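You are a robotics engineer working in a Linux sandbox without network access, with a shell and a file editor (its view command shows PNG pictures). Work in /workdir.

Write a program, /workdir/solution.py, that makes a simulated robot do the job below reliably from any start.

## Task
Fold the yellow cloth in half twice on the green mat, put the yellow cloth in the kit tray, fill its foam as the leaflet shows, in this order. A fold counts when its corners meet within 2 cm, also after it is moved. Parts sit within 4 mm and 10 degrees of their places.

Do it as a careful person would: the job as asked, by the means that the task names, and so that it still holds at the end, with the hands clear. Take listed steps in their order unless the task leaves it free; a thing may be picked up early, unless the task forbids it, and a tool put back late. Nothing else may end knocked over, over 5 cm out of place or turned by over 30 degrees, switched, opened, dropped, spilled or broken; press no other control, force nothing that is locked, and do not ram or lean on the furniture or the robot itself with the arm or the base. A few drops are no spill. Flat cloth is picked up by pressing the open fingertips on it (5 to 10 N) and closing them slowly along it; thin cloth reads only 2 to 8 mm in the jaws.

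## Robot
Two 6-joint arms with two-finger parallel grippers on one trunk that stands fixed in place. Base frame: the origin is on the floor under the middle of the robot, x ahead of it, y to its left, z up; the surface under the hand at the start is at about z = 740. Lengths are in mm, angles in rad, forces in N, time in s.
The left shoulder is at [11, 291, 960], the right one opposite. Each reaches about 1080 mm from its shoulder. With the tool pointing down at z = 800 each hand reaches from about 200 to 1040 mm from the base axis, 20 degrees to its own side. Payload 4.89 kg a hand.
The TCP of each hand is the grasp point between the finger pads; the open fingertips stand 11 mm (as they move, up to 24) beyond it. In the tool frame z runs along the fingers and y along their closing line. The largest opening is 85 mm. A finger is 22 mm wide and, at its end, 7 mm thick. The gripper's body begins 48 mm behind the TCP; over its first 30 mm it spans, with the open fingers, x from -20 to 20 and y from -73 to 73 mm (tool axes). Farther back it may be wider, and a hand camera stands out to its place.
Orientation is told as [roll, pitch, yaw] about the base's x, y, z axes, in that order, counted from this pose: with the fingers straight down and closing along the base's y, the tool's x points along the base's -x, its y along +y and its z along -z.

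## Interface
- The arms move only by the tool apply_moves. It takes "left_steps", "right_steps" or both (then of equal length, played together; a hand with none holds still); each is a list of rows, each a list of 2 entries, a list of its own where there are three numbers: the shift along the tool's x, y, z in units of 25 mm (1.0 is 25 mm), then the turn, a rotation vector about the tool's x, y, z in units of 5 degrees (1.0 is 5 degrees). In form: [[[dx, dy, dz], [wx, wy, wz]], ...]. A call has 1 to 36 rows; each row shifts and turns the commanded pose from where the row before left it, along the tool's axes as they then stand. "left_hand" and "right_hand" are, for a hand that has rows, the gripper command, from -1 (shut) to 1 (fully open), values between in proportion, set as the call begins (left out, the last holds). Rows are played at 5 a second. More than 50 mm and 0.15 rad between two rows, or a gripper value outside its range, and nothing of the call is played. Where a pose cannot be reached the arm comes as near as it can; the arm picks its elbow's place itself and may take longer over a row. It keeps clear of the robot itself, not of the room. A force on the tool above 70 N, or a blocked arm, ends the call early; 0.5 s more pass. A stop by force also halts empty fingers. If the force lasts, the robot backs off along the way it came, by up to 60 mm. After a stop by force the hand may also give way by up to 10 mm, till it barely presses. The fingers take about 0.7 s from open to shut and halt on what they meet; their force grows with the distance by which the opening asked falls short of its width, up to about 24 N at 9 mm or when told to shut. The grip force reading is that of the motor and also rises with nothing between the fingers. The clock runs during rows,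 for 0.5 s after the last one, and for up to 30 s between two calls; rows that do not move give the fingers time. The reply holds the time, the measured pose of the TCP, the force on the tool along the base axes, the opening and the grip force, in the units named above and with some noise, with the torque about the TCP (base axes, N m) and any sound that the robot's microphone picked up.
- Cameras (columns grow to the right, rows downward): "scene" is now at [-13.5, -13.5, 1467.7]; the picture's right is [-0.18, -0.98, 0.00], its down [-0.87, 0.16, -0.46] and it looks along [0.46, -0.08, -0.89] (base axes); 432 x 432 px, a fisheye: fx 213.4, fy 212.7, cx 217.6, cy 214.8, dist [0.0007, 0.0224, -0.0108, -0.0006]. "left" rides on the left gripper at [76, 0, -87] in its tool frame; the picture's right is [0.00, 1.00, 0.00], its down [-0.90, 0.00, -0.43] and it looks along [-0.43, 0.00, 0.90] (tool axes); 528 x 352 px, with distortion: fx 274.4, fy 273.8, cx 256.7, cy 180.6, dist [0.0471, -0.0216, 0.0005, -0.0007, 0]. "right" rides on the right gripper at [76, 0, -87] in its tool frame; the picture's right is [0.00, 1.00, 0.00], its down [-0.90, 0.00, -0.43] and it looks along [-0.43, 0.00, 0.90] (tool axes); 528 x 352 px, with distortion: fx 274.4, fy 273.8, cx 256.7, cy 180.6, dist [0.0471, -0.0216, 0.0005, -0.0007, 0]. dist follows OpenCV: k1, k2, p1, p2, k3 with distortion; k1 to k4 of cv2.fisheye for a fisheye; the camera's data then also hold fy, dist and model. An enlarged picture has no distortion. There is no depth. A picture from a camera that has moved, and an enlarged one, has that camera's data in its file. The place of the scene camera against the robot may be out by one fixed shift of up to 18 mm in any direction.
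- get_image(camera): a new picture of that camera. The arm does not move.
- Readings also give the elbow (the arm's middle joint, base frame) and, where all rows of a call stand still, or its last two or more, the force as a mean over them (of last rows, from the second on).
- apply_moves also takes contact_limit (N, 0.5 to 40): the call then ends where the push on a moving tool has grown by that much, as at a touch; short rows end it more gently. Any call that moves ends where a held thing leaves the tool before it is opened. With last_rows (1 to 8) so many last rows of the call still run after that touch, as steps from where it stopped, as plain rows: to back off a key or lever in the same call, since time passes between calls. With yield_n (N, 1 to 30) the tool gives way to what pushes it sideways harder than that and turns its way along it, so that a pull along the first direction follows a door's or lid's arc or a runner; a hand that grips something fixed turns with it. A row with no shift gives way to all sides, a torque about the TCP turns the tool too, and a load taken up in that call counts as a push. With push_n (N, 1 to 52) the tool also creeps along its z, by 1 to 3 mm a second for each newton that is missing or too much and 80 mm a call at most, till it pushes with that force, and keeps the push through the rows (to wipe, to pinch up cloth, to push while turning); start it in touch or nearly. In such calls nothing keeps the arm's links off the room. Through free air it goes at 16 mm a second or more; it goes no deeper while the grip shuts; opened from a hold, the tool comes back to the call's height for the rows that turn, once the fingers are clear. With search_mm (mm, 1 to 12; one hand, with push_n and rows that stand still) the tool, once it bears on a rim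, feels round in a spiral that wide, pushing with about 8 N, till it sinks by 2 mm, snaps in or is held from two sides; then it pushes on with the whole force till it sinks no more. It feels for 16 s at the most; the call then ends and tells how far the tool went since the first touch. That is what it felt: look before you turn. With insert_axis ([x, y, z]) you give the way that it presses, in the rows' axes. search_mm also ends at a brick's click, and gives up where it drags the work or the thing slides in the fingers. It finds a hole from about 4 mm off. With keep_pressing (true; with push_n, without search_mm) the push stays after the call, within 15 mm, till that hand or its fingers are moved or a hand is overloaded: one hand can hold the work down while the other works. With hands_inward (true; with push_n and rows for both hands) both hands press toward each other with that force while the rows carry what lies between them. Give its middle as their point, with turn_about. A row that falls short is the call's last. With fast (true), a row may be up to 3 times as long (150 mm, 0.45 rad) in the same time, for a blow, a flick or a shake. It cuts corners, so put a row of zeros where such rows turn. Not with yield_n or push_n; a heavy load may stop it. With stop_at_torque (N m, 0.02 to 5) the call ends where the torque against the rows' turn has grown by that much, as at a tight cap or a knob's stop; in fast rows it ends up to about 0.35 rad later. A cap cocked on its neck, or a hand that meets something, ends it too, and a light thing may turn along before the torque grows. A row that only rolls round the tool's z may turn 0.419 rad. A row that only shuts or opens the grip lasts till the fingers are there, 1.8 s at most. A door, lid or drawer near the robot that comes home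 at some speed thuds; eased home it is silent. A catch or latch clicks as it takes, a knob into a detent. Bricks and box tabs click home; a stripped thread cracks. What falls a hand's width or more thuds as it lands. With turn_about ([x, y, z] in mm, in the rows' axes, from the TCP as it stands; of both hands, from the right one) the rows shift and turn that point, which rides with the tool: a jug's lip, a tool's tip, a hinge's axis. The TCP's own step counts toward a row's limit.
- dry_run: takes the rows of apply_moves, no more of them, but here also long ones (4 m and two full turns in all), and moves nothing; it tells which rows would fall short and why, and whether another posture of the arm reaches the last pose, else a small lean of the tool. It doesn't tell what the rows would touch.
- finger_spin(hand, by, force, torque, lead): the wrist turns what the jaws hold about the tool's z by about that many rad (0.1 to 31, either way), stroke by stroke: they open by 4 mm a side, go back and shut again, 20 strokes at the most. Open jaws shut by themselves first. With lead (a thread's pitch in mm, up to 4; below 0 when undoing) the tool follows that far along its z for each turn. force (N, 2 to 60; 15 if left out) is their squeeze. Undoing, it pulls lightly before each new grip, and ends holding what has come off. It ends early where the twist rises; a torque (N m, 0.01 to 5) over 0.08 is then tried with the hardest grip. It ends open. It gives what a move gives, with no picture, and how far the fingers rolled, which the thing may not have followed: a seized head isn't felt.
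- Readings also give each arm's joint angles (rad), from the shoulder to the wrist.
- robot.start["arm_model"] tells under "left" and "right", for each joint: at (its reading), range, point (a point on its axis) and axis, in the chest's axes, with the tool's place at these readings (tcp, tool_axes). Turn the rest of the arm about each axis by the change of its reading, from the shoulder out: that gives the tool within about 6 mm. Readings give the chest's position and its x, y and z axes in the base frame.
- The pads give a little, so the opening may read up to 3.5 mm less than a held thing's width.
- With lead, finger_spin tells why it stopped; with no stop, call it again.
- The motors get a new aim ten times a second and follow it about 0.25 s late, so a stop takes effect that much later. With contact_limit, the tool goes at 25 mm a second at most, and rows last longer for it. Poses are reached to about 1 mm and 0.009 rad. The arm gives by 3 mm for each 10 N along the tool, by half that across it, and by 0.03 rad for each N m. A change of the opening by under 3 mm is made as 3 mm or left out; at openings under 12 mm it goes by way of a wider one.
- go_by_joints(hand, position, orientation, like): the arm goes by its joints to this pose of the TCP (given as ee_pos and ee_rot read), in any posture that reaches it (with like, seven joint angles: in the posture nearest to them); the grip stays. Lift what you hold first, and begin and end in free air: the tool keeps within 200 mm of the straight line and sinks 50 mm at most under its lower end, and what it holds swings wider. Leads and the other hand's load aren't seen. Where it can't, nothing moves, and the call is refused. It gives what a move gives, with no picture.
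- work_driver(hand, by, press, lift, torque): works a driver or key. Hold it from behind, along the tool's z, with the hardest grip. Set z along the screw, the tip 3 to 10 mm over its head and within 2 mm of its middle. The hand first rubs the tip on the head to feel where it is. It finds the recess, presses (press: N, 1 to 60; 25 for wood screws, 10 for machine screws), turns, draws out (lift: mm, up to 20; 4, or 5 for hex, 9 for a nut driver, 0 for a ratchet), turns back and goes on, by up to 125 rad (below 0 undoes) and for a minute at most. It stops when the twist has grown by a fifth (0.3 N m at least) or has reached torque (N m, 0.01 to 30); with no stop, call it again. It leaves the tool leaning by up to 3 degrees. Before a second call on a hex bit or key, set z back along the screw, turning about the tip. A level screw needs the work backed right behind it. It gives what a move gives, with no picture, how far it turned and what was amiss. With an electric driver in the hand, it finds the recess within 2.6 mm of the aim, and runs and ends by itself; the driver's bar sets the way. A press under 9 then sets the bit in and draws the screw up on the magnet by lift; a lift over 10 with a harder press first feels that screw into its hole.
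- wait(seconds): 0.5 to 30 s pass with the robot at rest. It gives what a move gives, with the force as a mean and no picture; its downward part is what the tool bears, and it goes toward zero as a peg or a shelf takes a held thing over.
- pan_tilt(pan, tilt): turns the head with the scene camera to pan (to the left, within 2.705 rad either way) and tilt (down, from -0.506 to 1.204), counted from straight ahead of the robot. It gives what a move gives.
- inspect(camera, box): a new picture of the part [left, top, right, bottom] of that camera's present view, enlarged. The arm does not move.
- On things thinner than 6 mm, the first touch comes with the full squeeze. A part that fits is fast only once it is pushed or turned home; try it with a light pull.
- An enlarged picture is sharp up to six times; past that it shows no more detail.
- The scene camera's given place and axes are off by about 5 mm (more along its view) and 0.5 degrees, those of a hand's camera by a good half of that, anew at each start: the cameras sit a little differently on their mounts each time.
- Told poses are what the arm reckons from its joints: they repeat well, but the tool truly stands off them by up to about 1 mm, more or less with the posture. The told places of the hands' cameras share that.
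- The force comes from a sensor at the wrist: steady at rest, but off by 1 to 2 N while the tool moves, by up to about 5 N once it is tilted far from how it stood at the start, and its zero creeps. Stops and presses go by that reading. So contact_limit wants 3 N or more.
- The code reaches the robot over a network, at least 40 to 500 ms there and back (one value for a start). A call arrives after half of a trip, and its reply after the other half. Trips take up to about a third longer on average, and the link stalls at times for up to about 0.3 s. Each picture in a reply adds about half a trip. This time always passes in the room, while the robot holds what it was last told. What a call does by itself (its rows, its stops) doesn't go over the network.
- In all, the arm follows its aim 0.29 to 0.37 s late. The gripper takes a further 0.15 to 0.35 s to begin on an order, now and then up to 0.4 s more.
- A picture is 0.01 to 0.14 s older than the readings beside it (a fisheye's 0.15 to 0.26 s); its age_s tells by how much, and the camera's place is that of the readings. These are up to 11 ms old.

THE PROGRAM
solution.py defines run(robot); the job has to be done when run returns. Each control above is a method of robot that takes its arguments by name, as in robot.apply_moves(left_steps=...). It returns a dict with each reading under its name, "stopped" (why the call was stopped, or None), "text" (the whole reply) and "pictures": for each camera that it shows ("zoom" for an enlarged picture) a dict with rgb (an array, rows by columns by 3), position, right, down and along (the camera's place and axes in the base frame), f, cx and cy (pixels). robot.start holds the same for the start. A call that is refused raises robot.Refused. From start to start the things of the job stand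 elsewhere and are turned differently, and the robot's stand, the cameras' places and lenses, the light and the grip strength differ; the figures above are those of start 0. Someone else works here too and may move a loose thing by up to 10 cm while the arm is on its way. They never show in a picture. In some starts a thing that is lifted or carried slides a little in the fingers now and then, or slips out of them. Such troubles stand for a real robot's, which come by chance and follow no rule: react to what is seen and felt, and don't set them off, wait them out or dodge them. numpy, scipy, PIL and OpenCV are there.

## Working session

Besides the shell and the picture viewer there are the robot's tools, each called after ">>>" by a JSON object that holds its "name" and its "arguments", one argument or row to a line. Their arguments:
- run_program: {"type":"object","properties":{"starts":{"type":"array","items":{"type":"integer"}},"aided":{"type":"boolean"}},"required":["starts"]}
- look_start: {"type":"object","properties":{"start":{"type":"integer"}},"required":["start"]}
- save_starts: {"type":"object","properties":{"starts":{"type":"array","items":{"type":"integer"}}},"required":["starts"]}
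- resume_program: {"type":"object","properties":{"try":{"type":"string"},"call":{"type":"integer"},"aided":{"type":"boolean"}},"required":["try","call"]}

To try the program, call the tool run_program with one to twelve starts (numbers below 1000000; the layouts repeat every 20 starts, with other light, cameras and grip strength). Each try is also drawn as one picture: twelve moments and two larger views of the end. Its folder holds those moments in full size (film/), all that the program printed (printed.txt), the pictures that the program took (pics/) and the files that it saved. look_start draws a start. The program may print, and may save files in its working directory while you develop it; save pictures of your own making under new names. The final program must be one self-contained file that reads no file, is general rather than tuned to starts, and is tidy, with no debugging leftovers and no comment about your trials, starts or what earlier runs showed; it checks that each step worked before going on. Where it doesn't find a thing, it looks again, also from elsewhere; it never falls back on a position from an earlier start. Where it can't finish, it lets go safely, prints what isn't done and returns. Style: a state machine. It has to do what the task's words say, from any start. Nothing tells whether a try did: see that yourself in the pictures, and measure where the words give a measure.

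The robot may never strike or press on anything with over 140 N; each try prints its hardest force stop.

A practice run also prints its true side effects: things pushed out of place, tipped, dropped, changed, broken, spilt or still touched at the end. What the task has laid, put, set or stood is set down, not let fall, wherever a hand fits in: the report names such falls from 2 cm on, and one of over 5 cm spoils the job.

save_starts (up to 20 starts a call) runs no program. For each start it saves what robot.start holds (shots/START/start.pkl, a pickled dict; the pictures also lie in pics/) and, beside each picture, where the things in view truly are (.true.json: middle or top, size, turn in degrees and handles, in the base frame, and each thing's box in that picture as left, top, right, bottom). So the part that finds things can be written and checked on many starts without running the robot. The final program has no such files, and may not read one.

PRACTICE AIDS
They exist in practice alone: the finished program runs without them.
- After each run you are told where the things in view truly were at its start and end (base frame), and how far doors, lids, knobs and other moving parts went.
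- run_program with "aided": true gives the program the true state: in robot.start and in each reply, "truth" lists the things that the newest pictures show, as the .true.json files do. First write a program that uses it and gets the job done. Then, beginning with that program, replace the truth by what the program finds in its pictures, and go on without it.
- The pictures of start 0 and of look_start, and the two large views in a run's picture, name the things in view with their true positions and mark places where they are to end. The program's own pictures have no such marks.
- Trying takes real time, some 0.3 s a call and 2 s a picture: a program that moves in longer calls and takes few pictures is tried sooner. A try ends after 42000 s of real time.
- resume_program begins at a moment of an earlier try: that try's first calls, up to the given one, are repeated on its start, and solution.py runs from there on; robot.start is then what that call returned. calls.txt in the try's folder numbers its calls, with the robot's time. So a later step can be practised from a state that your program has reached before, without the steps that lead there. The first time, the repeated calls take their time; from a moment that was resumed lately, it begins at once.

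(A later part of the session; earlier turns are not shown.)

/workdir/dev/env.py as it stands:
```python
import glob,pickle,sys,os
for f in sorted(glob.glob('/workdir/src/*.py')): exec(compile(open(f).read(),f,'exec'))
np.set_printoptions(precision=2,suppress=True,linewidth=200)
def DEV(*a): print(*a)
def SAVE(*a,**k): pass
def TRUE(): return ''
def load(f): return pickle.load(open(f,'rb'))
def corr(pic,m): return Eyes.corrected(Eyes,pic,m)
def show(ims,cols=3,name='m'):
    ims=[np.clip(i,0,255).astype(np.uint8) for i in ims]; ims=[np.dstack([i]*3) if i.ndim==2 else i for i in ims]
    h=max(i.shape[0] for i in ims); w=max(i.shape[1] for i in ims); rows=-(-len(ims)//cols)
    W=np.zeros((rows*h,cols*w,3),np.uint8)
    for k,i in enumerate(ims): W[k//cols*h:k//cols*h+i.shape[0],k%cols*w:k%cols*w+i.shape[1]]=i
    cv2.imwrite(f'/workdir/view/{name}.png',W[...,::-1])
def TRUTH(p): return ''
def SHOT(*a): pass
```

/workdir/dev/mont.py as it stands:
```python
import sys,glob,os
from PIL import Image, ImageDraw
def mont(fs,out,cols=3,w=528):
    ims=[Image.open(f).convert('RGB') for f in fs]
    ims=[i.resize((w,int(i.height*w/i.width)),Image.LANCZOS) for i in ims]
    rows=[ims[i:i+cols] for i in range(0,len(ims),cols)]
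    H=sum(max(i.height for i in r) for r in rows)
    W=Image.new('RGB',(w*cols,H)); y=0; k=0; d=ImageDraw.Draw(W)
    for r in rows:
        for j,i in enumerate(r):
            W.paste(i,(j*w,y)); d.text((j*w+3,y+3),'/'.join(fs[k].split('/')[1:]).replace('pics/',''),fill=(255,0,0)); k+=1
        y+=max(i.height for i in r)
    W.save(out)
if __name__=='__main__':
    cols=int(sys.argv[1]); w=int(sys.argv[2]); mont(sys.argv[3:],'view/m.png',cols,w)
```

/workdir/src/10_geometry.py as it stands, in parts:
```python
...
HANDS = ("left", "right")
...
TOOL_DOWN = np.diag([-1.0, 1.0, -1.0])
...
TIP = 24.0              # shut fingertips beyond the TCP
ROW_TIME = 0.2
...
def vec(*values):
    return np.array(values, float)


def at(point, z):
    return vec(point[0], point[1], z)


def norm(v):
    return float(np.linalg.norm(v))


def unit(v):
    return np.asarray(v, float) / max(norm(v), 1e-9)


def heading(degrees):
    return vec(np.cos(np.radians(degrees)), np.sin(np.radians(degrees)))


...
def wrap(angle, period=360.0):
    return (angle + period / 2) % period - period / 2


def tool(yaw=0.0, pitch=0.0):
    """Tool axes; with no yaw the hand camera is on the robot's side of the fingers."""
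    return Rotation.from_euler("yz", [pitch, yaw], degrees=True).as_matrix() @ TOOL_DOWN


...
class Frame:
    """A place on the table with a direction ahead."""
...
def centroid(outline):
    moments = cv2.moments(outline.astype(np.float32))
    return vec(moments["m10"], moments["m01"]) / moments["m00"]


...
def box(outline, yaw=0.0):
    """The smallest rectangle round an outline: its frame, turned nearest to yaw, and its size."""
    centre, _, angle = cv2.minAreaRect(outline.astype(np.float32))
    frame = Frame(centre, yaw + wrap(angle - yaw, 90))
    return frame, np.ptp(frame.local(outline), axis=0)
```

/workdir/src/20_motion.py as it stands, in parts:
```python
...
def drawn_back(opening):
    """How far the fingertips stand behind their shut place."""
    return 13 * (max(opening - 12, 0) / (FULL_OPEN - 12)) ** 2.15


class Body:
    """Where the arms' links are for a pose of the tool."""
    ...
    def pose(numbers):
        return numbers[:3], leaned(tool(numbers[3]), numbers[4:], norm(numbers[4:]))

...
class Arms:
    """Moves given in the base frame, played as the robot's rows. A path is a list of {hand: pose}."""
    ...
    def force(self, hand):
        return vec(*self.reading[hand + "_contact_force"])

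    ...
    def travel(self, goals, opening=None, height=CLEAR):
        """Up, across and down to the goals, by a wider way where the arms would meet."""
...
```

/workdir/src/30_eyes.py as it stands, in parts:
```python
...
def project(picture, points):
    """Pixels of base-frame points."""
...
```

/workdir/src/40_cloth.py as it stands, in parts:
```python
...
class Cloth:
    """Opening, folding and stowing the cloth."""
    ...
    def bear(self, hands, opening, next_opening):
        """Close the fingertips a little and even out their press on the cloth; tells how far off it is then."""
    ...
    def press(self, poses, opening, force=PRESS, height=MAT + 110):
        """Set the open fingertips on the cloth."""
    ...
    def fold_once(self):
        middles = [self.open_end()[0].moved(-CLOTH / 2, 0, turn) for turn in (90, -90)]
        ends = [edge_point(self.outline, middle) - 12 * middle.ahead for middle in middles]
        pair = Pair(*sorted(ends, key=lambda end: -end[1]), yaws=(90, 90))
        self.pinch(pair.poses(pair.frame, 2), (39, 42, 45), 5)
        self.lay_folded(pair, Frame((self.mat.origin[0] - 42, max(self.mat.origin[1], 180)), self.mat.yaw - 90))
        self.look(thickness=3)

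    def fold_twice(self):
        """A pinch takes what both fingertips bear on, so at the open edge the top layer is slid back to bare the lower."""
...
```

View /workdir/view/m.png

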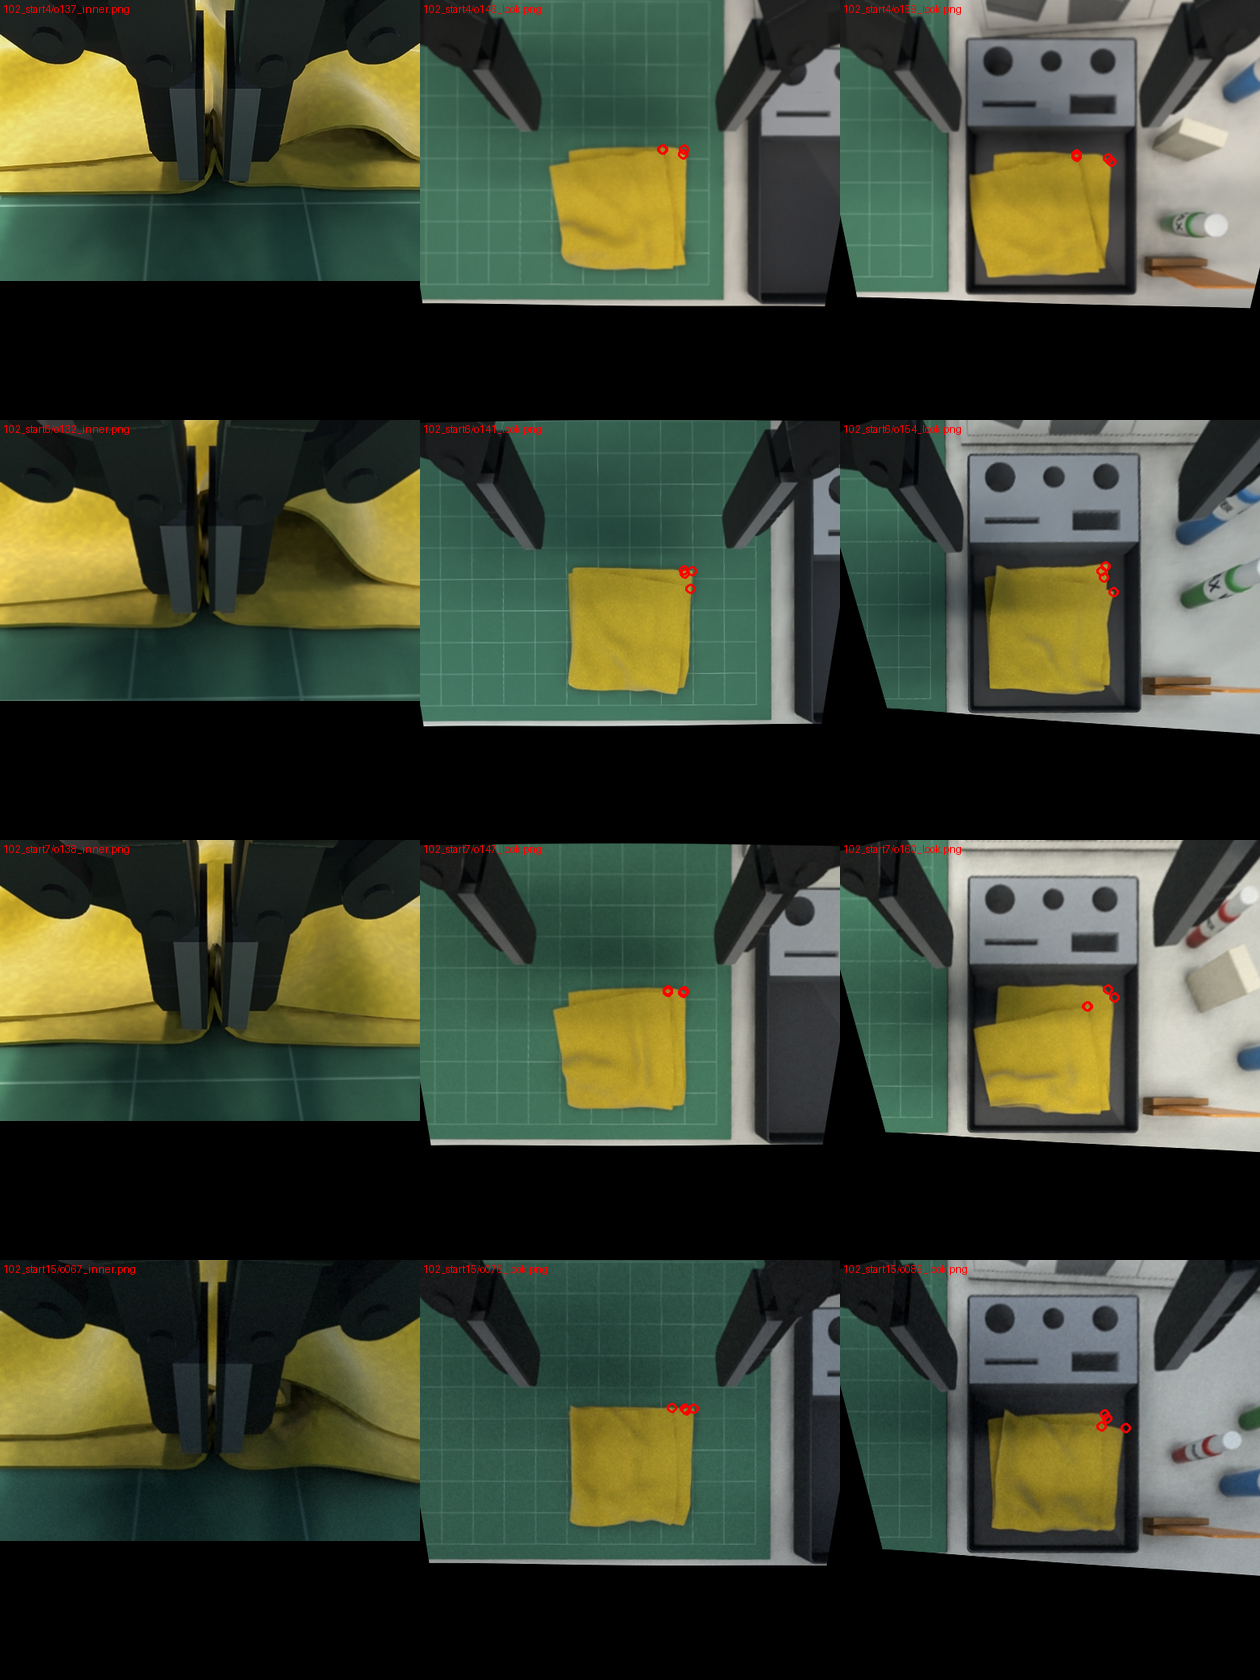

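```bash
cd /workdir && which gcc g++ cc clang tcc; python3 -c "import mujoco" 2>&1 | tail -1; cat > /tmp/v.py <<'E'
exec(open('/workdir/dev/env.py').read())
ims=[]
for s,c in ((4,113),(5,90),(6,110),(7,115),(10,68),(11,137),(13,67),(15,47)):
    d=load(f'/workdir/runs/102_start{s}/p{c:03d}.pkl'); m=load(sorted(glob.glob(f'/workdir/runs/*_start{s}/mount.pkl'))[-1])['left']
    p=corr(d['pic'],m); C=np.array(d['truth']['yellow cloth']['own_corners']); q=project(p,C[1]+[25,70,0]).astype(int)
    im=p['rgb'][q[1]-35:q[1]+35,q[0]-70:q[0]+70]; ims.append(cv2.resize(im,None,fx=4,fy=4,interpolation=cv2.INTER_CUBIC))
show(ims,2)
E
python3 /tmp/v.py; grep -n "def scoop" -A32 dev/cloth_v4.txt; grep -n "def fold_twice" -A26 dev/cloth_v4.txt
```

```text
272:    def fold_twice(self):
273-        """Take the near end, draw the cloth straight and carry that end over to the far one."""
274-        pair, far = self.end_pair(180, splay=2), self.end_pair(0).frame
275-        length = norm(pair.frame.origin - far.origin)
276-        DEV("  ends", pair.frame.origin, far.origin, length)
277-        edges = {hand: pair.frame.moved(0, SIDE[hand] * pair.half) for hand in HANDS}
278-        self.turn_up(edges, np.clip(length - CLOTH - 1, 0, 8))
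279-        self.arms.follow([pair.poses(pair.frame.moved(32), 26)], speed=60)
280-        DEV("  behind", [self.left_behind(hand, edges[hand]) for hand in HANDS], TRUE())
281-        start = Frame(pair.frame.point(-np.clip(far.origin[0] - self.FARTHEST, 30, 150), 0), self.mat.yaw)
282-        self.arms.follow([pair.poses(pair.frame, 16, 15), pair.poses(start.moved(15), 12, 15)], speed=90)
283-        self.arms.follow([pair.poses(start.moved(run), height, lean) for run, height, lean in
284-                          ((42, 32, 6), (100, 90, 0), (150, 118, -10), (200, 92, -20))], speed=90)
285-        self.arms.rest(HANDS, 1)
286-        fold, hems = (self.corner_below(hand, start.moved(CLOTH)) for hand in HANDS)
287-        goal = Frame(hems, bearing(fold - hems) - 90).moved(0, pair.half + 13)
288-        DEV("  goal", goal.yaw, start.local(hems), start.local(fold), TRUE())
289-        self.arms.follow([pair.poses(goal.moved(ahead), height, -30) for ahead, height in ((-50, 47), (-25, 21), (-16, 13))], speed=90)
290-        SHOT("over"); DEV("  over", [self.arms.force(h) for h in HANDS], TRUE())
291-        self.arms.nudge(dict.fromkeys(HANDS, 2 * UP), 16, 3)
292-        self.arms.follow([pair.poses(goal.moved(14), 24, -22)], speed=40)
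293-        self.place, self.trail = goal.point(-CLOTH / 4, 0), goal.ahead
294-        self.look(300, 6)
295-
296-    def gather(self, pair, bite):
297-        """Take all layers at the near edge: the inner fingertips pin them while the outer ones push the edge up to them."""
298-        opening = bite + 6which: no gcc in (/usr/local/sbin:/usr/local/bin:/usr/sbin:/usr/bin:/sbin:/bin)
which: no g++ in (/usr/local/sbin:/usr/local/bin:/usr/sbin:/usr/bin:/sbin:/bin)
which: no cc in (/usr/local/sbin:/usr/local/bin:/usr/sbin:/usr/bin:/sbin:/bin)
which: no clang in (/usr/local/sbin:/usr/local/bin:/usr/sbin:/usr/bin:/sbin:/bin)
which: no tcc in (/usr/local/sbin:/usr/local/bin:/usr/sbin:/usr/bin:/sbin:/bin)
```

View /workdir/view/m.png

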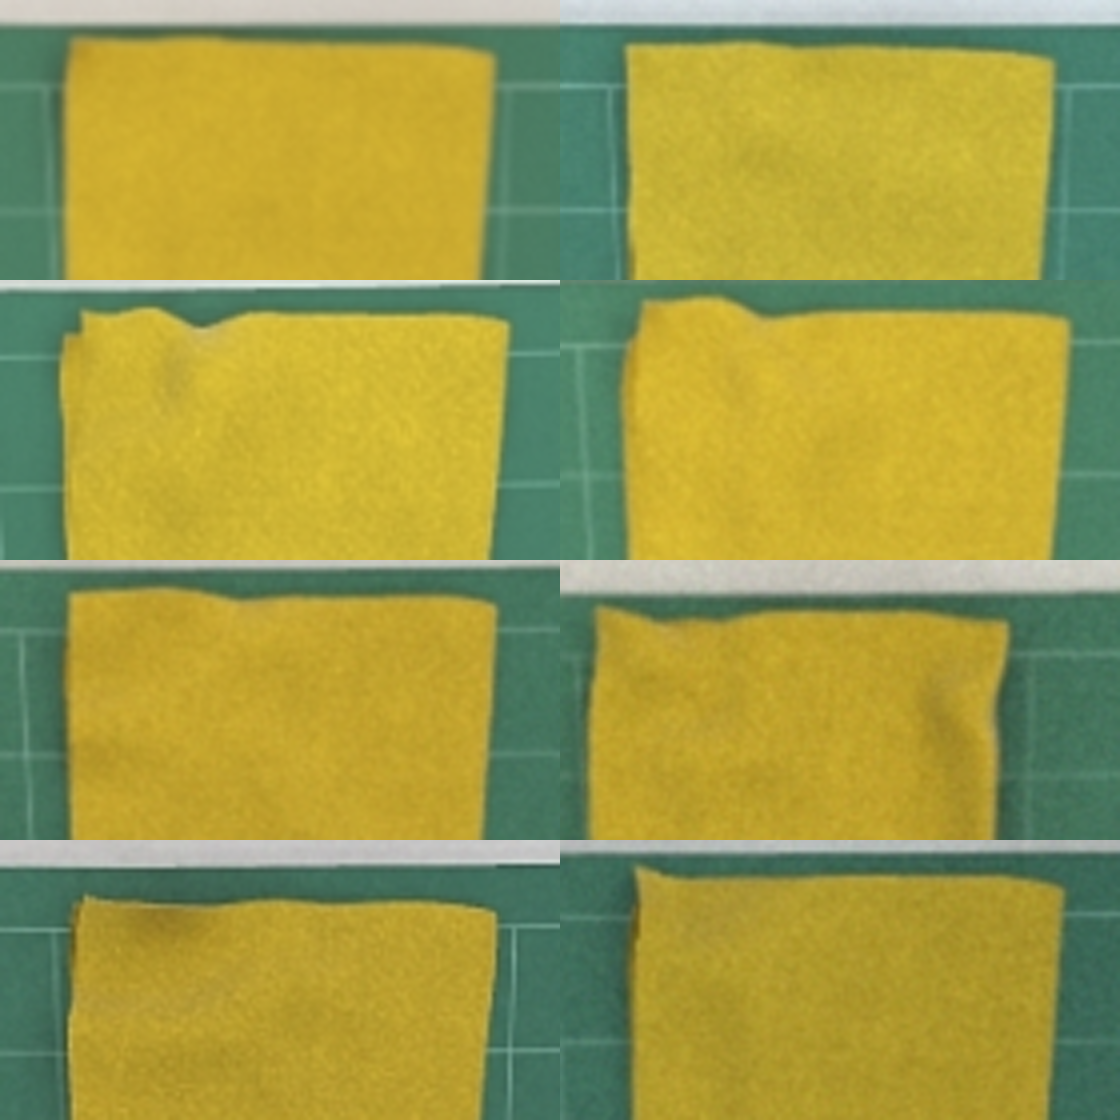

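```bash
cd /workdir && python3 -c "import mujoco; print(mujoco.__version__)"; python3 -m pip list 2>/dev/null | head -80; nproc; free -g | head -2
```

```text
3.10.0
2
               total        used        free      shared  buff/cache   available
Mem:               3           0           3           0           0           3
```

```bash
mkdir -p /workdir/sim && cd /workdir
cat > sim/model.py <<'E'
# my own stand-in: cloth + two floating grippers, same apply_moves interface as the robot
import mujoco, time
N=21
def xml(P):
    hands=''
    for h in HANDS:
        f=''.join(f'''<body name="{h}{s}"><joint name="{h}{s}" type="slide" axis="0 {s} 0" damping="60" armature="0.1"/><inertial pos="0 0 0" mass="0.05" diaginertia="1e-5 1e-5 1e-5"/>
          <geom class="pad" type="box" size="0.011 0.0035 0.019" pos="0 {s*0.0035} -0.019"/>
          <geom class="pad" type="box" size="0.0135 0.005 0.016" pos="0 {s*0.014} -0.040" euler="{s*30} 0 0"/></body>''' for s in (1,-1))
        j=''.join(f'<joint name="{h}{a}" type="slide" axis="{v}" damping="{2*np.sqrt(k)}"/>' for a,v,k in (('x','1 0 0',6600),('y','0 1 0',6600),('z','0 0 1',3300)))
        j+=''.join(f'<joint name="{h}r{a}" axis="{v}" damping="1.1"/>' for a,v in (('x','1 0 0'),('y','0 1 0'),('z','0 0 1')))
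        hands+=f'<body name="{h}" gravcomp="1.1111">{j}<inertial pos="0 0 0" mass="0.9" diaginertia="0.01 0.01 0.01"/><body quat="0 0 1 0">{f}</body></body>'
    act=''.join(f'<position joint="{h}{a}" kp="{k}"/>' for h in HANDS for a,k in (('x',6600),('y',6600),('z',3300),('rx',33),('ry',33),('rz',33)))
    act+=''.join(f'<position joint="{h}1" kp="10000" forcerange="-{2*P["grip"]} 50"/>' for h in HANDS)
    eq=''.join(f'<joint joint1="{h}1" joint2="{h}-1" solref="0.004 1" solimp="0.99 0.999 0.001"/>' for h in HANDS)
    mx,my=P['mat']; bx,by=(mx-95)/1e3,(my-370)/1e3
    tray=[(0,0,.742,.1,.1,.002),(-.0975,0,.755,.0025,.1,.015),(0,.0975,.755,.1,.0025,.015),(0,-.0975,.755,.1,.0025,.015),(.1475,0,.755,.0525,.1,.015)]
    tray=''.join(f'<geom type="box" pos="{bx+x} {by+y} {z}" size="{a} {b} {c}"/>' for x,y,z,a,b,c in tray[1:])
    el=f'<elasticity young="{P["young"]}" poisson="0" thickness="0.001" damping="{P["edamp"]}" elastic2d="bend"/>' if P['young'] else ''
    return f'''<mujoco><option timestep="{P['dt']}" integrator="{P['integ']}" solver="{P['solver']}" iterations="{P['iters']}" tolerance="{P['tol']}" cone="{P['cone']}" impratio="{P['imp']}" jacobian="sparse"/><size memory="100M"/>
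    <default><geom friction="{P['mu_mat']}" solref="0.005 1" contype="0" conaffinity="1"/><default class="pad"><geom friction="{P['mu_pad']}" priority="1" solref="0.004 1" solimp="{P['padimp']}" contype="2" conaffinity="3"/></default></default>
    <worldbody><geom type="plane" pos="0 0 0.744" size="2 2 1" conaffinity="3"/>{tray}{hands}
    <flexcomp name="c" type="grid" count="{N} {N} 1" spacing="0.015 0.015 0.015" pos="{mx/1e3-0.04} {my/1e3-0.075} 0.7453" dim="2" radius="0.0012" mass="{P['mass']}">
      <edge equality="true" solref="{P['eref']}" solimp="{P['eimp']}"/>{el}<contact condim="3" friction="{P['mu']}" solref="{P['cref']}" solimp="{P['cimp']}" selfcollide="{P['self']}" internal="false"/></flexcomp>
    </worldbody><equality>{eq}</equality><actuator>{act}</actuator></mujoco>'''
DEF=dict(mat=(725,130),dt=0.002,integ='Euler',solver='CG',iters=60,tol=1e-6,cone='pyramidal',imp=1,mu_mat=0.8,mu_pad=1.0,mu=0.55,young=3e4,edamp=0,mass=0.03,grip=12,
         eref='0.004 1',eimp='0.95 0.99 0.001',cref='0.005 1',cimp='0.95 0.99 0.001',padimp='0.99 0.999 0.001',self='auto',damp=2e-4,arm=0)
class Sim:
    class Refused(Exception): pass
    def __init__(s,**kw):
        s.P=P={**DEF,**kw}; s.m=m=mujoco.MjModel.from_xml_string(xml(P)); m.dof_damping[16:]=P['damp']; m.dof_armature[16:]=P['arm']; s.d=mujoco.MjData(m); mujoco.mj_setConst(m,s.d)
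        s.start=load('/workdir/shots/0/start.pkl'); s.start.pop('pictures'); s.body=Body(s.start)
        s.pose={h:(Arms.PARK[h][0]-TIP*Arms.PARK[h][1][:,2],Arms.PARK[h][1]) for h in HANDS}; s.want=dict.fromkeys(HANDS,85.); s.aim=dict(s.want); s.hook=None
        s.jump(); s.start.update(s.read())
    def q(s,h,pose=None):
        p,A=pose or s.pose[h]; k=HANDS.index(h); e=Rotation.from_matrix(A@TOOL_DOWN).as_euler('XYZ'); e[2]=s.d.ctrl[6*k+5]+wrap(e[2]-s.d.ctrl[6*k+5],2*np.pi)
        return np.r_[(p+(TIP-drawn_back(s.width(h)))*A[:,2])/1e3,e]
    def width(s,h): return 2e3*s.d.qpos[8*HANDS.index(h)+6]
    def jump(s):
        for k,h in enumerate(HANDS):
            s.aim[h]=s.want[h]; s.d.qpos[8*k+6:8*k+8]=s.d.ctrl[12+k]=s.want[h]/2e3; s.d.qpos[8*k:8*k+6]=s.d.ctrl[6*k:6*k+6]=s.q(h)
        s.d.qvel[:16]=0; mujoco.mj_forward(s.m,s.d)
    def V(s): return s.d.flexvert_xpos.copy()*1e3
    def put(s,V):
        s.d.qpos[16:]=0; mujoco.mj_forward(s.m,s.d); s.d.qpos[16:]=(V/1e3-s.d.flexvert_xpos).ravel(); s.d.qvel[:]=0; mujoco.mj_forward(s.m,s.d)
    def corners(s): return s.V()[[N-1,0,N*N-N,N*N-1]]
    def read(s):
        r=dict(stopped=None,text='',time=s.d.time)
        for k,h in enumerate(HANDS):
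            q=s.d.qpos[8*k:8*k+6]; R=Rotation.from_euler('XYZ',q[3:]); A=R.as_matrix()@TOOL_DOWN
            r[h+'_ee_pos']=q[:3]*1e3-(TIP-drawn_back(s.width(h)))*A[:,2]; r[h+'_ee_rot']=R.as_euler('xyz'); r[h+'_width']=round(s.width(h),1)
            r[h+'_contact_force']=-s.d.actuator_force[6*k:6*k+3]; r[h+'_grasp_force']=24
        return r
    def advance(s,old,T=ROW_TIME):
        n=round(T/0.01)
        for i in range(n):
            for k,h in enumerate(HANDS):
                if i==0 or abs(s.aim[h]-s.want[h])>1e-9 and s.aim[h]>-9: old[h+'q']=s.q(h,old[h]); old[h+'n']=s.q(h)
                s.d.ctrl[6*k:6*k+6]=old[h+'q']+(i+1)/n*(old[h+'n']-old[h+'q'])
                s.aim[h]+=np.clip((s.want[h] or -9)-s.aim[h],-1.2,1.2); s.d.ctrl[12+k]=s.aim[h]/2e3
            if s.hook:
                for _ in range(round(0.01/s.P['dt'])): s.hook(s); mujoco.mj_step(s.m,s.d)
            else: mujoco.mj_step(s.m,s.d,round(0.01/s.P['dt']))
    def settle(s,T): s.advance(dict(s.pose),T)
    def away(s):
        V=s.V(); return all(np.linalg.norm(V-(p+TIP*A[:,2]),axis=1).min()>75 or (p+TIP*A[:,2])[2]>V[:,2].max()+18 for p,A in s.pose.values())
    def apply_moves(s,**kw):
        hs=[h for h in HANDS if h+'_steps' in kw]; n=len(kw[hs[0]+'_steps']); r0=s.read(); moved=False
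        for h in hs:
            if h+'_hand' in kw: s.want[h]=(kw[h+'_hand']+1)/2*85
        for i in range(n):
            old=dict(s.pose); free=s.away() and np.abs(s.d.qvel[16:]).mean()<0.002
            for h in hs:
                d,w=map(np.array,kw[h+'_steps'][i]); p,A=s.pose[h]; s.pose[h]=(p+A@d*25,A@Rotation.from_rotvec(w*5,degrees=True).as_matrix())
            if free and s.away(): s.jump(); moved=False
            else: s.advance(old); moved=True
        if moved:
            s.settle(0.1)
            while any(abs(s.aim[h]-(s.want[h] or -9))>1e-6 for h in hs): s.settle(0.1)
        return s.read()
    def state(s): return dict(qpos=s.d.qpos.copy(),ctrl=s.d.ctrl.copy(),pose=dict(s.pose),want=dict(s.want),aim=dict(s.aim),extra=getattr(s,'extra',np.zeros(0)).copy())
    def restore(s,t):
        s.d.qpos[:]=t['qpos']; s.d.ctrl[:]=t['ctrl']; s.d.qvel[:]=0; s.pose=dict(t['pose']); s.want=dict(t['want']); s.aim=dict(t['aim']); s.extra=t['extra'].copy(); mujoco.mj_forward(s.m,s.d)
    def draw(s,az=-60,el=30,centre=None,span=None,size=(400,300),label=''):
        V=s.V(); T=s.m.flex_elem.reshape(-1,3); c=(V.min(0)+V.max(0))/2 if centre is None else np.asarray(centre,float)
        e=at(heading(az)*np.cos(np.radians(el)),np.sin(np.radians(el))); r=at(heading(az+90),0); u=np.cross(e,r); B=np.stack([r,-u,e],1)
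        polys=[(V[t],None) for t in T]
        for g in range(s.m.ngeom):
            if s.m.geom_bodyid[g] and s.m.geom_size[g][0]<0.012:
                R=s.d.geom_xmat[g].reshape(3,3)*s.m.geom_size[g]*1e3; o=s.d.geom_xpos[g]*1e3
                for a in range(3):
                    b,d=(a+1)%3,(a+2)%3
                    for sg,i,j in product((1,-1),(-1,-.5,0,.5),(-1,-.5,0,.5)): polys.append((np.array([o+sg*R[:,a]+(i+x)*R[:,b]+(j+y)*R[:,d] for x,y in ((0,0),(.5,0),(.5,.5),(0,.5))]),(90,90,100)))
        k=2*(size[0]/span if span else 0.88*min(np.array(size)/np.ptp((V-c)@B,axis=0)[:2])); im=np.full((2*size[1],2*size[0],3),(40,100,75),np.uint8); L=unit(e+0.7*u+0.5*r)
        for p,col in sorted(polys,key=lambda p:p[0].mean(0)@e):
            n=unit(np.cross(p[1]-p[0],p[2]-p[0])); cl=np.array(col or ((240,205,50) if n@e>0 else (240,140,60)))*(0.35+0.65*abs(n@L))
            q=np.int32((((p-c)@B)[:,:2]*k+size)*8); cv2.fillConvexPoly(im,q,cl.tolist(),8,3)
            if col is None: cv2.polylines(im,[q],True,(cl*0.8).tolist(),1,8,3)
        im=cv2.resize(im,size,interpolation=cv2.INTER_AREA); cv2.putText(im,label,(3,12),0,0.4,(255,255,255)); return im
    def outline(s):
        V=s.V(); o=V[:,:2].min(0)-10; im=np.zeros((600,600),np.uint8)
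        for t in s.m.flex_elem.reshape(-1,3): cv2.fillConvexPoly(im,np.int32((V[t,:2]-o)*8),1,8,3)
        c=max(cv2.findContours(cv2.dilate(im,np.ones((3,3))),cv2.RETR_EXTERNAL,cv2.CHAIN_APPROX_NONE)[0],key=len)
        return c.reshape(-1,2)+o
def spread_of(C,k=3): return max(sorted(norm(p-q) for q in C)[k] for p in C)
def TRUE():
    C=S.corners(); return f"{(C-[0,0,700]).astype(int).tolist()} top {S.V()[:,2].max():.0f} sp {spread_of(C,1):.0f}/{spread_of(C):.0f}".replace(', ',',').replace('],[',' ')
def setup(**kw):
    global S
    S=Sim(**kw); a=Arms(S); c=Cloth(a,None,Frame(S.P['mat'],0))
    def look(*x,**k):
        a.travel(a.PARK,85); S.settle(0.3); c.outline=S.outline(); c.place=centroid(c.outline); DEV('look',box(c.outline)[1].round(),TRUE())
    c.look=look; return S,a,c
E
cat > sim/t0.py <<'E'
exec(open('/workdir/dev/env.py').read()); exec(open('/workdir/sim/model.py').read())
kw=eval('dict('+(sys.argv[2] if len(sys.argv)>2 else '')+')'); S,a,c=setup(**kw); t=time.time(); ims=[]
ch=c.check_hold
def hold(*x): ims.append(S.draw(200,15)); ch(*x)
c.check_hold=hold
try:
    c.look(); c.fold_once(); print(time.time()-t,S.d.time); ims.append(S.draw(-120,25))
    c.fold_twice(); print(time.time()-t,S.d.time)
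except StepFailed as e: print(e)
ims.append(S.draw(-40,35)); show(ims,4,sys.argv[1])
E
timeout 550 python3 sim/t0.py a | cut -c1-150 > /tmp/a.txt & timeout 550 python3 sim/t0.py b young=0 | cut -c1-150 > /tmp/b.txt; wait; cat /tmp/a.txt /tmp/b.txt
```

```text
look [301. 302.] [[536,204,45 535,-95,44 833,-93,45 834,204,45]] top 747 sp 298/423
  pressed {'left': np.float64(-0.0), 'right': np.float64(-0.0)}
  take {'left': (np.float64(-0.0), 24), 'right': (np.float64(-0.0), 24)} [[526,204,45 526,-95,44 824,-93,45 824,205,45]] top 746 sp 298/423
  pressed {'left': np.float64(-0.0), 'right': np.float64(-0.0)}
  take {'left': (np.float64(-0.0), 24), 'right': (np.float64(-0.1), 24)} [[569,184,45 520,-82,46 706,-57,45 827,51,45]] top 790 sp 271/334
  pressed {'left': np.float64(-0.0), 'right': np.float64(0.0)}
  take {'left': (np.float64(-0.0), 24), 'right': (np.float64(-52.6), 24)} [[-548,1479,74 -610,1509,273 -785,1575,104 -666,1486,46]] top 978 sp 211/258
the fingers did not catch the cloth
```

```bash
cd /workdir && cat > sim/t1.py <<'E'
exec(open('/workdir/dev/env.py').read()); exec(open('/workdir/sim/model.py').read())
for kw in ({},dict(young=0),dict(self='none'),dict(solver='Newton',iters=10)):
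    S,a,c=setup(**kw); t=time.time(); S.settle(0.3); print(kw,round((time.time()-t)/0.3,1),S.d.ncon,S.d.nefc,S.d.solver_niter[0],np.ptp(S.V()[:,2]),abs(S.d.qvel[16:]).mean())
    V=S.V(); x0=V[:,0].mean(); k=V[:,0]>x0+5; V[k,0]=2*x0-V[k,0]; V[k,2]+=3; S.put(V); t=time.time(); S.settle(0.3); print('  folded',round((time.time()-t)/0.3,1),S.d.ncon,(S.d.contact.geom[:,0]<0).sum(),S.d.solver_niter[0],np.percentile(S.V()[k,2],[0,10,50,90]),abs(S.d.qvel[16:]).mean())
print(mujoco.mjMAXCONPAIR, S.m.flex_elem[:12])
E
python3 sim/t1.py
```

```text
{} 1.2 50 1442 1 7.125334208595405 0.03803599357424785
  folded 5.5 100 50 0 [742.9  744.14 745.67 747.35] 0.026648547776989575
{'young': 0} 1.1 50 1442 1 6.776052973925857 0.0349163865828681
  folded 5.3 100 50 0 [742.56 743.99 745.54 747.75] 0.02668083367444617
{'self': 'none'} 0.9 50 1442 1 7.125334208595405 0.03803599357424785
  folded 0.9 50 0 0 [740.74 741.56 743.22 744.72] 0.035197352845165036
{'solver': 'Newton', 'iters': 10} 3.3 50 1442 1 7.9387283257896115 0.03678214674088287
  folded 36.8 100 50 0 [742.73 743.63 745.17 747.41] 0.03224631505802336
50 [ 0 21 22  0 22  1  1 22 23  1 23  2]
```

```bash
cd /workdir && python3 - <<'E'
p='sim/model.py'; s=open(p).read()
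a=s.index("    return f'''<mujoco>"); b=s.index("DEF=dict")
s=s[:a]+'''    def flex(name,i0,j0,n,inner):
        ids=[(i0+i)*N+j0+j for i in range(n+1) for j in range(n+1)]; m=n+1
        e=[v for i in range(n) for j in range(n) for k in [i*m+j] for v in (k,k+m,k+1,k+m,k+m+1,k+1)]
        return f'<flex name="{name}" dim="2" radius="0.0012" body="{" ".join(f"v{k}" for k in ids)}" element="{" ".join(map(str,e))}">{inner}</flex>'
    verts=''.join(f'<body name="v{i*N+j}" pos="{mx/1e3-0.19+0.015*i} {my/1e3-0.225+0.015*j} 0.7452"><joint type="slide" axis="1 0 0"/><joint type="slide" axis="0 1 0"/><joint type="slide" axis="0 0 1"/><geom class="v" mass="{P["mass"]/N/N}"/></body>' for i in range(N) for j in range(N))
    n=P['patch']; fl=flex('c',0,0,N-1,el+'<contact contype="0" conaffinity="0" selfcollide="none" internal="false"/>')
    fl+=''.join(flex(f'p{i}_{j}',i,j,n,f'<contact condim="3" friction="{P["mu"]}" solref="{P["cref"]}" solimp="{P["cimp"]}" selfcollide="{P["self"]}" internal="false"/>') for i in range(0,N-1,n) for j in range(0,N-1,n))
    return f\'\'\'<mujoco><option timestep="{P['dt']}" integrator="{P['integ']}" solver="{P['solver']}" iterations="{P['iters']}" tolerance="{P['tol']}" cone="{P['cone']}" impratio="{P['imp']}" jacobian="sparse" ccd_iterations="12" ccd_tolerance="1e-5"/><size memory="100M"/><statistic meaninertia="1e-4"/>
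    <default><geom friction="{P['mu_mat']}" solref="{P['pref']}" solimp="{P['padimp']}" priority="1" contype="0" conaffinity="1"/><default class="pad"><geom friction="{P['mu_pad']}" contype="2" conaffinity="3"/></default><default class="v"><geom size="0.0012" contype="4" conaffinity="0"/></default></default>
    <worldbody><geom type="plane" pos="0 0 0.744" size="2 2 1" conaffinity="6"/>{tray}{hands}{verts}</worldbody><deformable>{fl}</deformable>
    <equality>{eq}<flex flex="c" solref="{P['eref']}" solimp="{P['eimp']}"/></equality><actuator>{act}</actuator></mujoco>\'\'\'
'''+s[b:]
s=s.replace("return s.d.flexvert_xpos.copy()*1e3","return s.d.flexvert_xpos[:N*N]*1e3").replace("V/1e3-s.d.flexvert_xpos)","V/1e3-s.d.flexvert_xpos[:N*N])").replace("s.m.flex_elem.reshape(-1,3)","s.m.flex_elem.reshape(-1,3)[:800]")
s=s.replace("DEF=dict(","DEF=dict(patch=5,pref='0.004 1',").replace("iters=60,tol=1e-6","iters=60,tol=1e-4")
s=s.replace('conaffinity="6"/>{tray}','conaffinity="7"/>{tray}')
open(p,'w').write(s)
E
sed -i "s/^for kw in .*/for kw in ({},dict(young=0),dict(patch=4),dict(patch=10),dict(cone='elliptic')):/" sim/t1.py; python3 sim/t1.py 2>&1 | grep -v WARN | tail -14
```

```text
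Element name 'p15_15', id 16, line 11

{} 4.3 952 5050 1 0.047160857771473275 0.0011319241925972104
  folded 7.2 1102 627 0 [747.53 747.56 747.59 747.84] 0.0019338887083312517
{'young': 0} 4.3 923 4934 1 0.12210150103123851 0.0015682496211408057
  folded 6.2 1036 560 0 [747.52 747.55 747.58 749.47] 0.0024892440349090004
{'patch': 4} 4.7 965 5102 1 0.10662044214438993 0.0015961058213475288
  folded 19.2 1001 0 2 [745.16 745.18 745.19 745.2 ] 0.0015435627179678014
{'patch': 10} 2.8 636 3786 1 0.037509533298589304 0.00019945114456164684
  folded 5.9 434 118 0 [746.88 747.23 747.52 748.12] 0.004907287730471737
{'cone': 'elliptic'} 3.4 1008 4266 1 0.03889120000872026 0.00020662574996234927
  folded 7.4 1133 672 0 [747.51 747.56 747.58 747.79] 0.0007035462283577225
50 [ 0 21  1 21 22  1  1 22  2 22 23  2]
```

```bash
cd /workdir && sed -i 's/conaffinity="7"\/>{tray}/conaffinity="6"\/>{tray}/' sim/model.py && cat > sim/t1.py <<'E'
exec(open('/workdir/dev/env.py').read()); exec(open('/workdir/sim/model.py').read())
def prof():
    o={}
    for f in 'mj_kinematics mj_comPos mj_flex mj_makeM mj_collision mj_makeConstraint mj_island mj_fwdVelocity mj_fwdPosition mj_forward mj_step'.split():
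        mujoco.mj_forward(S.m,S.d); t=time.time()
        for _ in range(10): getattr(mujoco,f)(S.m,S.d)
        o[f[3:]]=round((time.time()-t)*100,2)
    print(o,S.d.ncon,S.d.solver_niter[:4])
for kw in ({},dict(patch=10)):
    S,a,c=setup(**kw); S.settle(0.1); prof()
    V=S.V(); x0=V[:,0].mean(); k=V[:,0]>x0+5; V[k,0]=2*x0-V[k,0]; V[k,2]+=3; S.put(V); S.settle(0.3); prof()
E
python3 sim/t1.py 2>&1 | grep "^{"; python3 sim/t1.py 2>&1 | grep -m2 WARN; lscpu | grep "Model name"
```

```text
{'kinematics': 0.02, 'comPos': 0.01, 'flex': 0.08, 'makeM': 0.01, 'collision': 0.82, 'makeConstraint': 0.18, 'island': 0.11, 'fwdVelocity': 0.09, 'fwdPosition': 1.18, 'forward': 9.08, 'step': 8.81} 999 [ 1  1 51  0]
{'kinematics': 0.02, 'comPos': 0.01, 'flex': 0.08, 'makeM': 0.0, 'collision': 4.58, 'makeConstraint': 0.71, 'island': 0.11, 'fwdVelocity': 0.11, 'fwdPosition': 5.68, 'forward': 15.07, 'step': 15.16} 1119 [ 0  1 60  0]
{'kinematics': 0.02, 'comPos': 0.01, 'flex': 0.08, 'makeM': 0.0, 'collision': 0.87, 'makeConstraint': 0.14, 'island': 0.09, 'fwdVelocity': 0.09, 'fwdPosition': 1.15, 'forward': 5.54, 'step': 5.52} 635 [ 1  1 46  0]
{'kinematics': 0.01, 'comPos': 0.01, 'flex': 0.08, 'makeM': 0.0, 'collision': 6.47, 'makeConstraint': 0.19, 'island': 0.06, 'fwdVelocity': 0.09, 'fwdPosition': 6.93, 'forward': 12.02, 'step': 11.1} 445 [ 0  1 60  0]
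WARNING: flex 'p0_0' is not rigid and has no equality constraints or passive forces
WARNING: flex 'p0_5' is not rigid and has no equality constraints or passive forcesbash: lscpu: command not found
```

```bash
cd /workdir && python3 - <<'E'
p='sim/model.py'; s=open(p).read()
s=s.replace('conaffinity="6"/>{tray}','conaffinity="6"/><body mocap="true">{tray}</body>')
s=s.replace("import mujoco, time","import mujoco, time, warnings\nwarnings.simplefilter('ignore'); np.set_printoptions(legacy='1.25')")
s=s.replace('''j,n,f'<contact''','''j,n,f'<edge damping="1e-12"/><contact''').replace("cone='pyramidal'","cone='elliptic'")
open(p,'w').write(s)
E
python3 sim/t1.py 2>&1 | tail -4
timeout 550 python3 sim/t0.py a 2>&1| cut -c1-150 > /tmp/a.txt & timeout 550 python3 sim/t0.py b young=0 2>&1| cut -c1-150 > /tmp/b.txt; wait; tail -n 14 /tmp/a.txt /tmp/b.txt
```

```text
{'kinematics': 0.01, 'comPos': 0.01, 'flex': 0.12, 'makeM': 0.0, 'collision': 0.43, 'makeConstraint': 0.1, 'island': 0.07, 'fwdVelocity': 0.1, 'fwdPosition': 0.77, 'forward': 1.86, 'step': 1.99} 439 [ 1  1 16  0]
{'kinematics': 0.01, 'comPos': 0.01, 'flex': 0.12, 'makeM': 0.01, 'collision': 4.48, 'makeConstraint': 0.61, 'island': 0.1, 'fwdVelocity': 0.11, 'fwdPosition': 5.44, 'forward': 9.11, 'step': 9.09} 874 [ 0  1 30  0]
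{'kinematics': 0.01, 'comPos': 0.01, 'flex': 0.12, 'makeM': 0.0, 'collision': 0.44, 'makeConstraint': 0.09, 'island': 0.07, 'fwdVelocity': 0.1, 'fwdPosition': 0.76, 'forward': 1.55, 'step': 1.76} 441 [ 1  1 19  0]
{'kinematics': 0.02, 'comPos': 0.01, 'flex': 0.13, 'makeM': 0.01, 'collision': 6.48, 'makeConstraint': 0.18, 'island': 0.06, 'fwdVelocity': 0.1, 'fwdPosition': 6.89, 'forward': 10.09, 'step': 10.03} 346 [ 0  1 54  0]
==> /tmp/a.txt <==
look [302. 302.] [[534,204,45 534,-94,45 835,-94,45 834,204,45]] top 745 sp 300/424
  pressed {'left': 1.1, 'right': 1.1}
  take {'left': (277.7, 24), 'right': (-52.5, 24)} [[-4296,-500,15048 -4258,-497,15092 -4279,-524,15078 -4291,-520,15067]] top 15804 sp 37/58
  pressed {'right': 1.9}
  take {'right': (-52.6, 24)} [[-4977,-445,45 -4924,-489,80 -5008,-571,55 -4960,-471,109]] top 857 sp 120/130
  pressed {'right': 2.4}
  take {'right': (-52.6, 24)} [[-4918,-612,49 -4938,-535,135 -4892,-466,45 -4911,-526,106]] top 844 sp 104/149
the fingers did not catch the cloth

==> /tmp/b.txt <==
look [302. 302.] [[534,205,45 534,-95,45 835,-95,45 835,205,45]] top 745 sp 300/424
  pressed {'left': 1.1, 'right': 1.1}
  take {'left': (271.2, 24), 'right': (324.4, 24)} [[713,288,203 702,307,192 698,297,203 723,267,161]] top 929 sp 48/57
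  hangs [-0.0, -0.0] [544.   -55.   891.01] [[801,325,48 856,333,119 783,340,69 822,279,70]] top 834 sp 80/90
the cloth is not in the fingers
```

```bash
cd /workdir && cat > sim/t2.py <<'E'
exec(open('/workdir/dev/env.py').read()); exec(open('/workdir/sim/model.py').read())
for arg in sys.argv[1:]:
    S,a,c=setup(**eval(f'dict({arg})')); t=time.time()
    c.press({'left':(vec(685,193,746),tool(90))},39,5); o=[]
    for w in (31,22,14,8,5,3,2.2,0):
        c.bear(['left'],S.want['left'],w); o.append((a.width('left'),round(a.force('left')[2],1),round(S.V()[:,2].max()-744),round(abs(S.d.qvel[16:]).max(),2),S.d.solver_niter.max()))
    print(arg,o,round(time.time()-t))
E
python3 sim/t2.py "" "iters=300" | cut -c1-330 >/tmp/a.txt & python3 sim/t2.py "cone='pyramidal'" "padimp='0.99 0.99 0.001'" | cut -c1-330; wait; cat /tmp/a.txt
```

```text
  pressed {'left': 1.5}
cone='pyramidal' [(31.0, 4.9, 7, 0.06, 43), (22.0, 4.3, 13, 0.04, 54), (14.0, 1.0, 16, 0.02, 56), (8.2, 5.0, 17, 0.03, 45), (5.3, 5.0, 17, 0.02, 49), (3.3, 5.0, 17, 0.02, 48), (2.5, 5.0, 18, 0.08, 53), (2617.5, 25.6, 986228, 561.13, 60)] 40
  pressed {'left': -0.0}
padimp='0.99 0.99 0.001' [(31.3, 4.9, 1, 0.07, 60), (22.2, 5.0, 15, 0.02, 60), (14.4, 5.0, 16, 0.04, 60), (8.3, 5.0, 16, 0.03, 60), (5.2, 5.0, 16, 0.04, 60), (3.3, 5.0, 22, 0.12, 60), (2.6, 5.0, 22, 0.22, 60), (-0.0, 5.0, 23, 0.07, 59)] 15
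  pressed {'left': 1.3}
 [(31.0, 4.9, 8, 0.02, 40), (22.0, 0.7, 14, 0.04, 60), (14.1, 5.0, 16, 0.05, 60), (28.9, 537.9, 717, 356.57, 60), (324.0, 61.4, 507, 179.17, 60), (586.9, 21.4, 3711, 2050.24, 60), (300.3, 11.0, 78, 0.89, 60), (20.3, 2.1, 86, 0.7, 60)] 244
  pressed {'left': 1.3}
iters=300 [(31.0, 4.9, 8, 0.02, 40), (22.0, 5.0, 12, 0.05, 61), (14.0, 5.0, 14, 0.04, 61), (8.0, 5.0, 15, 0.03, 47), (5.1, 5.0, 16, 0.04, 50), (3.4, 5.2, 16, 0.05, 73), (2.9, 5.0, 16, 0.04, 75), (0.8, 5.5, 16, 0.12, 131)] 15
```

```bash
cd /workdir && sed -i 's/iters=60/iters=300/; s/(s.want\[h\] or -9)/max(s.want[h],0.8)/g; s/ and s.aim\[h\]>-9//' sim/model.py
timeout 570 python3 sim/t0.py a 2>&1| cut -c1-150 > /tmp/a.txt & timeout 570 python3 sim/t0.py b young=0 2>&1| cut -c1-150 > /tmp/b.txt; wait; tail -n 14 /tmp/a.txt /tmp/b.txt; python3 dev/mont.py 1 1600 view/a.png view/b.png
```

```text
==> /tmp/a.txt <==
look [302. 302.] [[534,204,45 534,-94,45 835,-94,45 834,204,45]] top 745 sp 300/424
  pressed {'left': 1.1, 'right': 1.1}
  take {'left': (1.9, 24), 'right': (2.0, 24)} [[549,204,45 550,-96,45 822,-96,45 821,205,45]] top 763 sp 272/406
  hangs [1.4, 1.7] [544.01 -55.01 891.01] [[823,-29,46 527,-37,49 523,-70,53 822,-47,45]] top 900 sp 33/303
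look [304. 155.] [[821,28,45 519,39,45 531,38,47 813,34,47]] top 790 sp 12/302
36.377851486206055 16.500000000001734
  pressed {'right': 2.9}
  pressed {'left': 3.1, 'right': 2.7}
  take {'left': (1.7, 24), 'right': (2.3, 24)} [[806,19,45 536,27,45 578,23,47 786,48,47]] top 780 sp 42/271
  hangs [1.5, 1.5] [815.   -26.43 891.  ] [[813,-27,46 794,-40,53 800,-21,97 842,33,60]] top 906 sp 70/88
look [140.  96.] [[535,342,45 445,342,45 517,322,153 510,353,99]] top 985 sp 86/131
106.70158052444458 39.9000000000028

==> /tmp/b.txt <==
look [302. 302.] [[534,205,45 534,-95,45 835,-95,45 835,205,45]] top 745 sp 300/424
  pressed {'left': 1.1, 'right': 1.1}
  take {'left': (2.0, 24), 'right': (1.9, 24)} [[550,206,45 550,-94,45 822,-94,45 821,205,45]] top 765 sp 271/406
  hangs [0.8, 1.4] [544.01 -55.02 891.  ] [[766,15,49 521,-59,50 513,-63,55 801,-3,45]] top 898 sp 39/294
the cloth is not in the fingers
```

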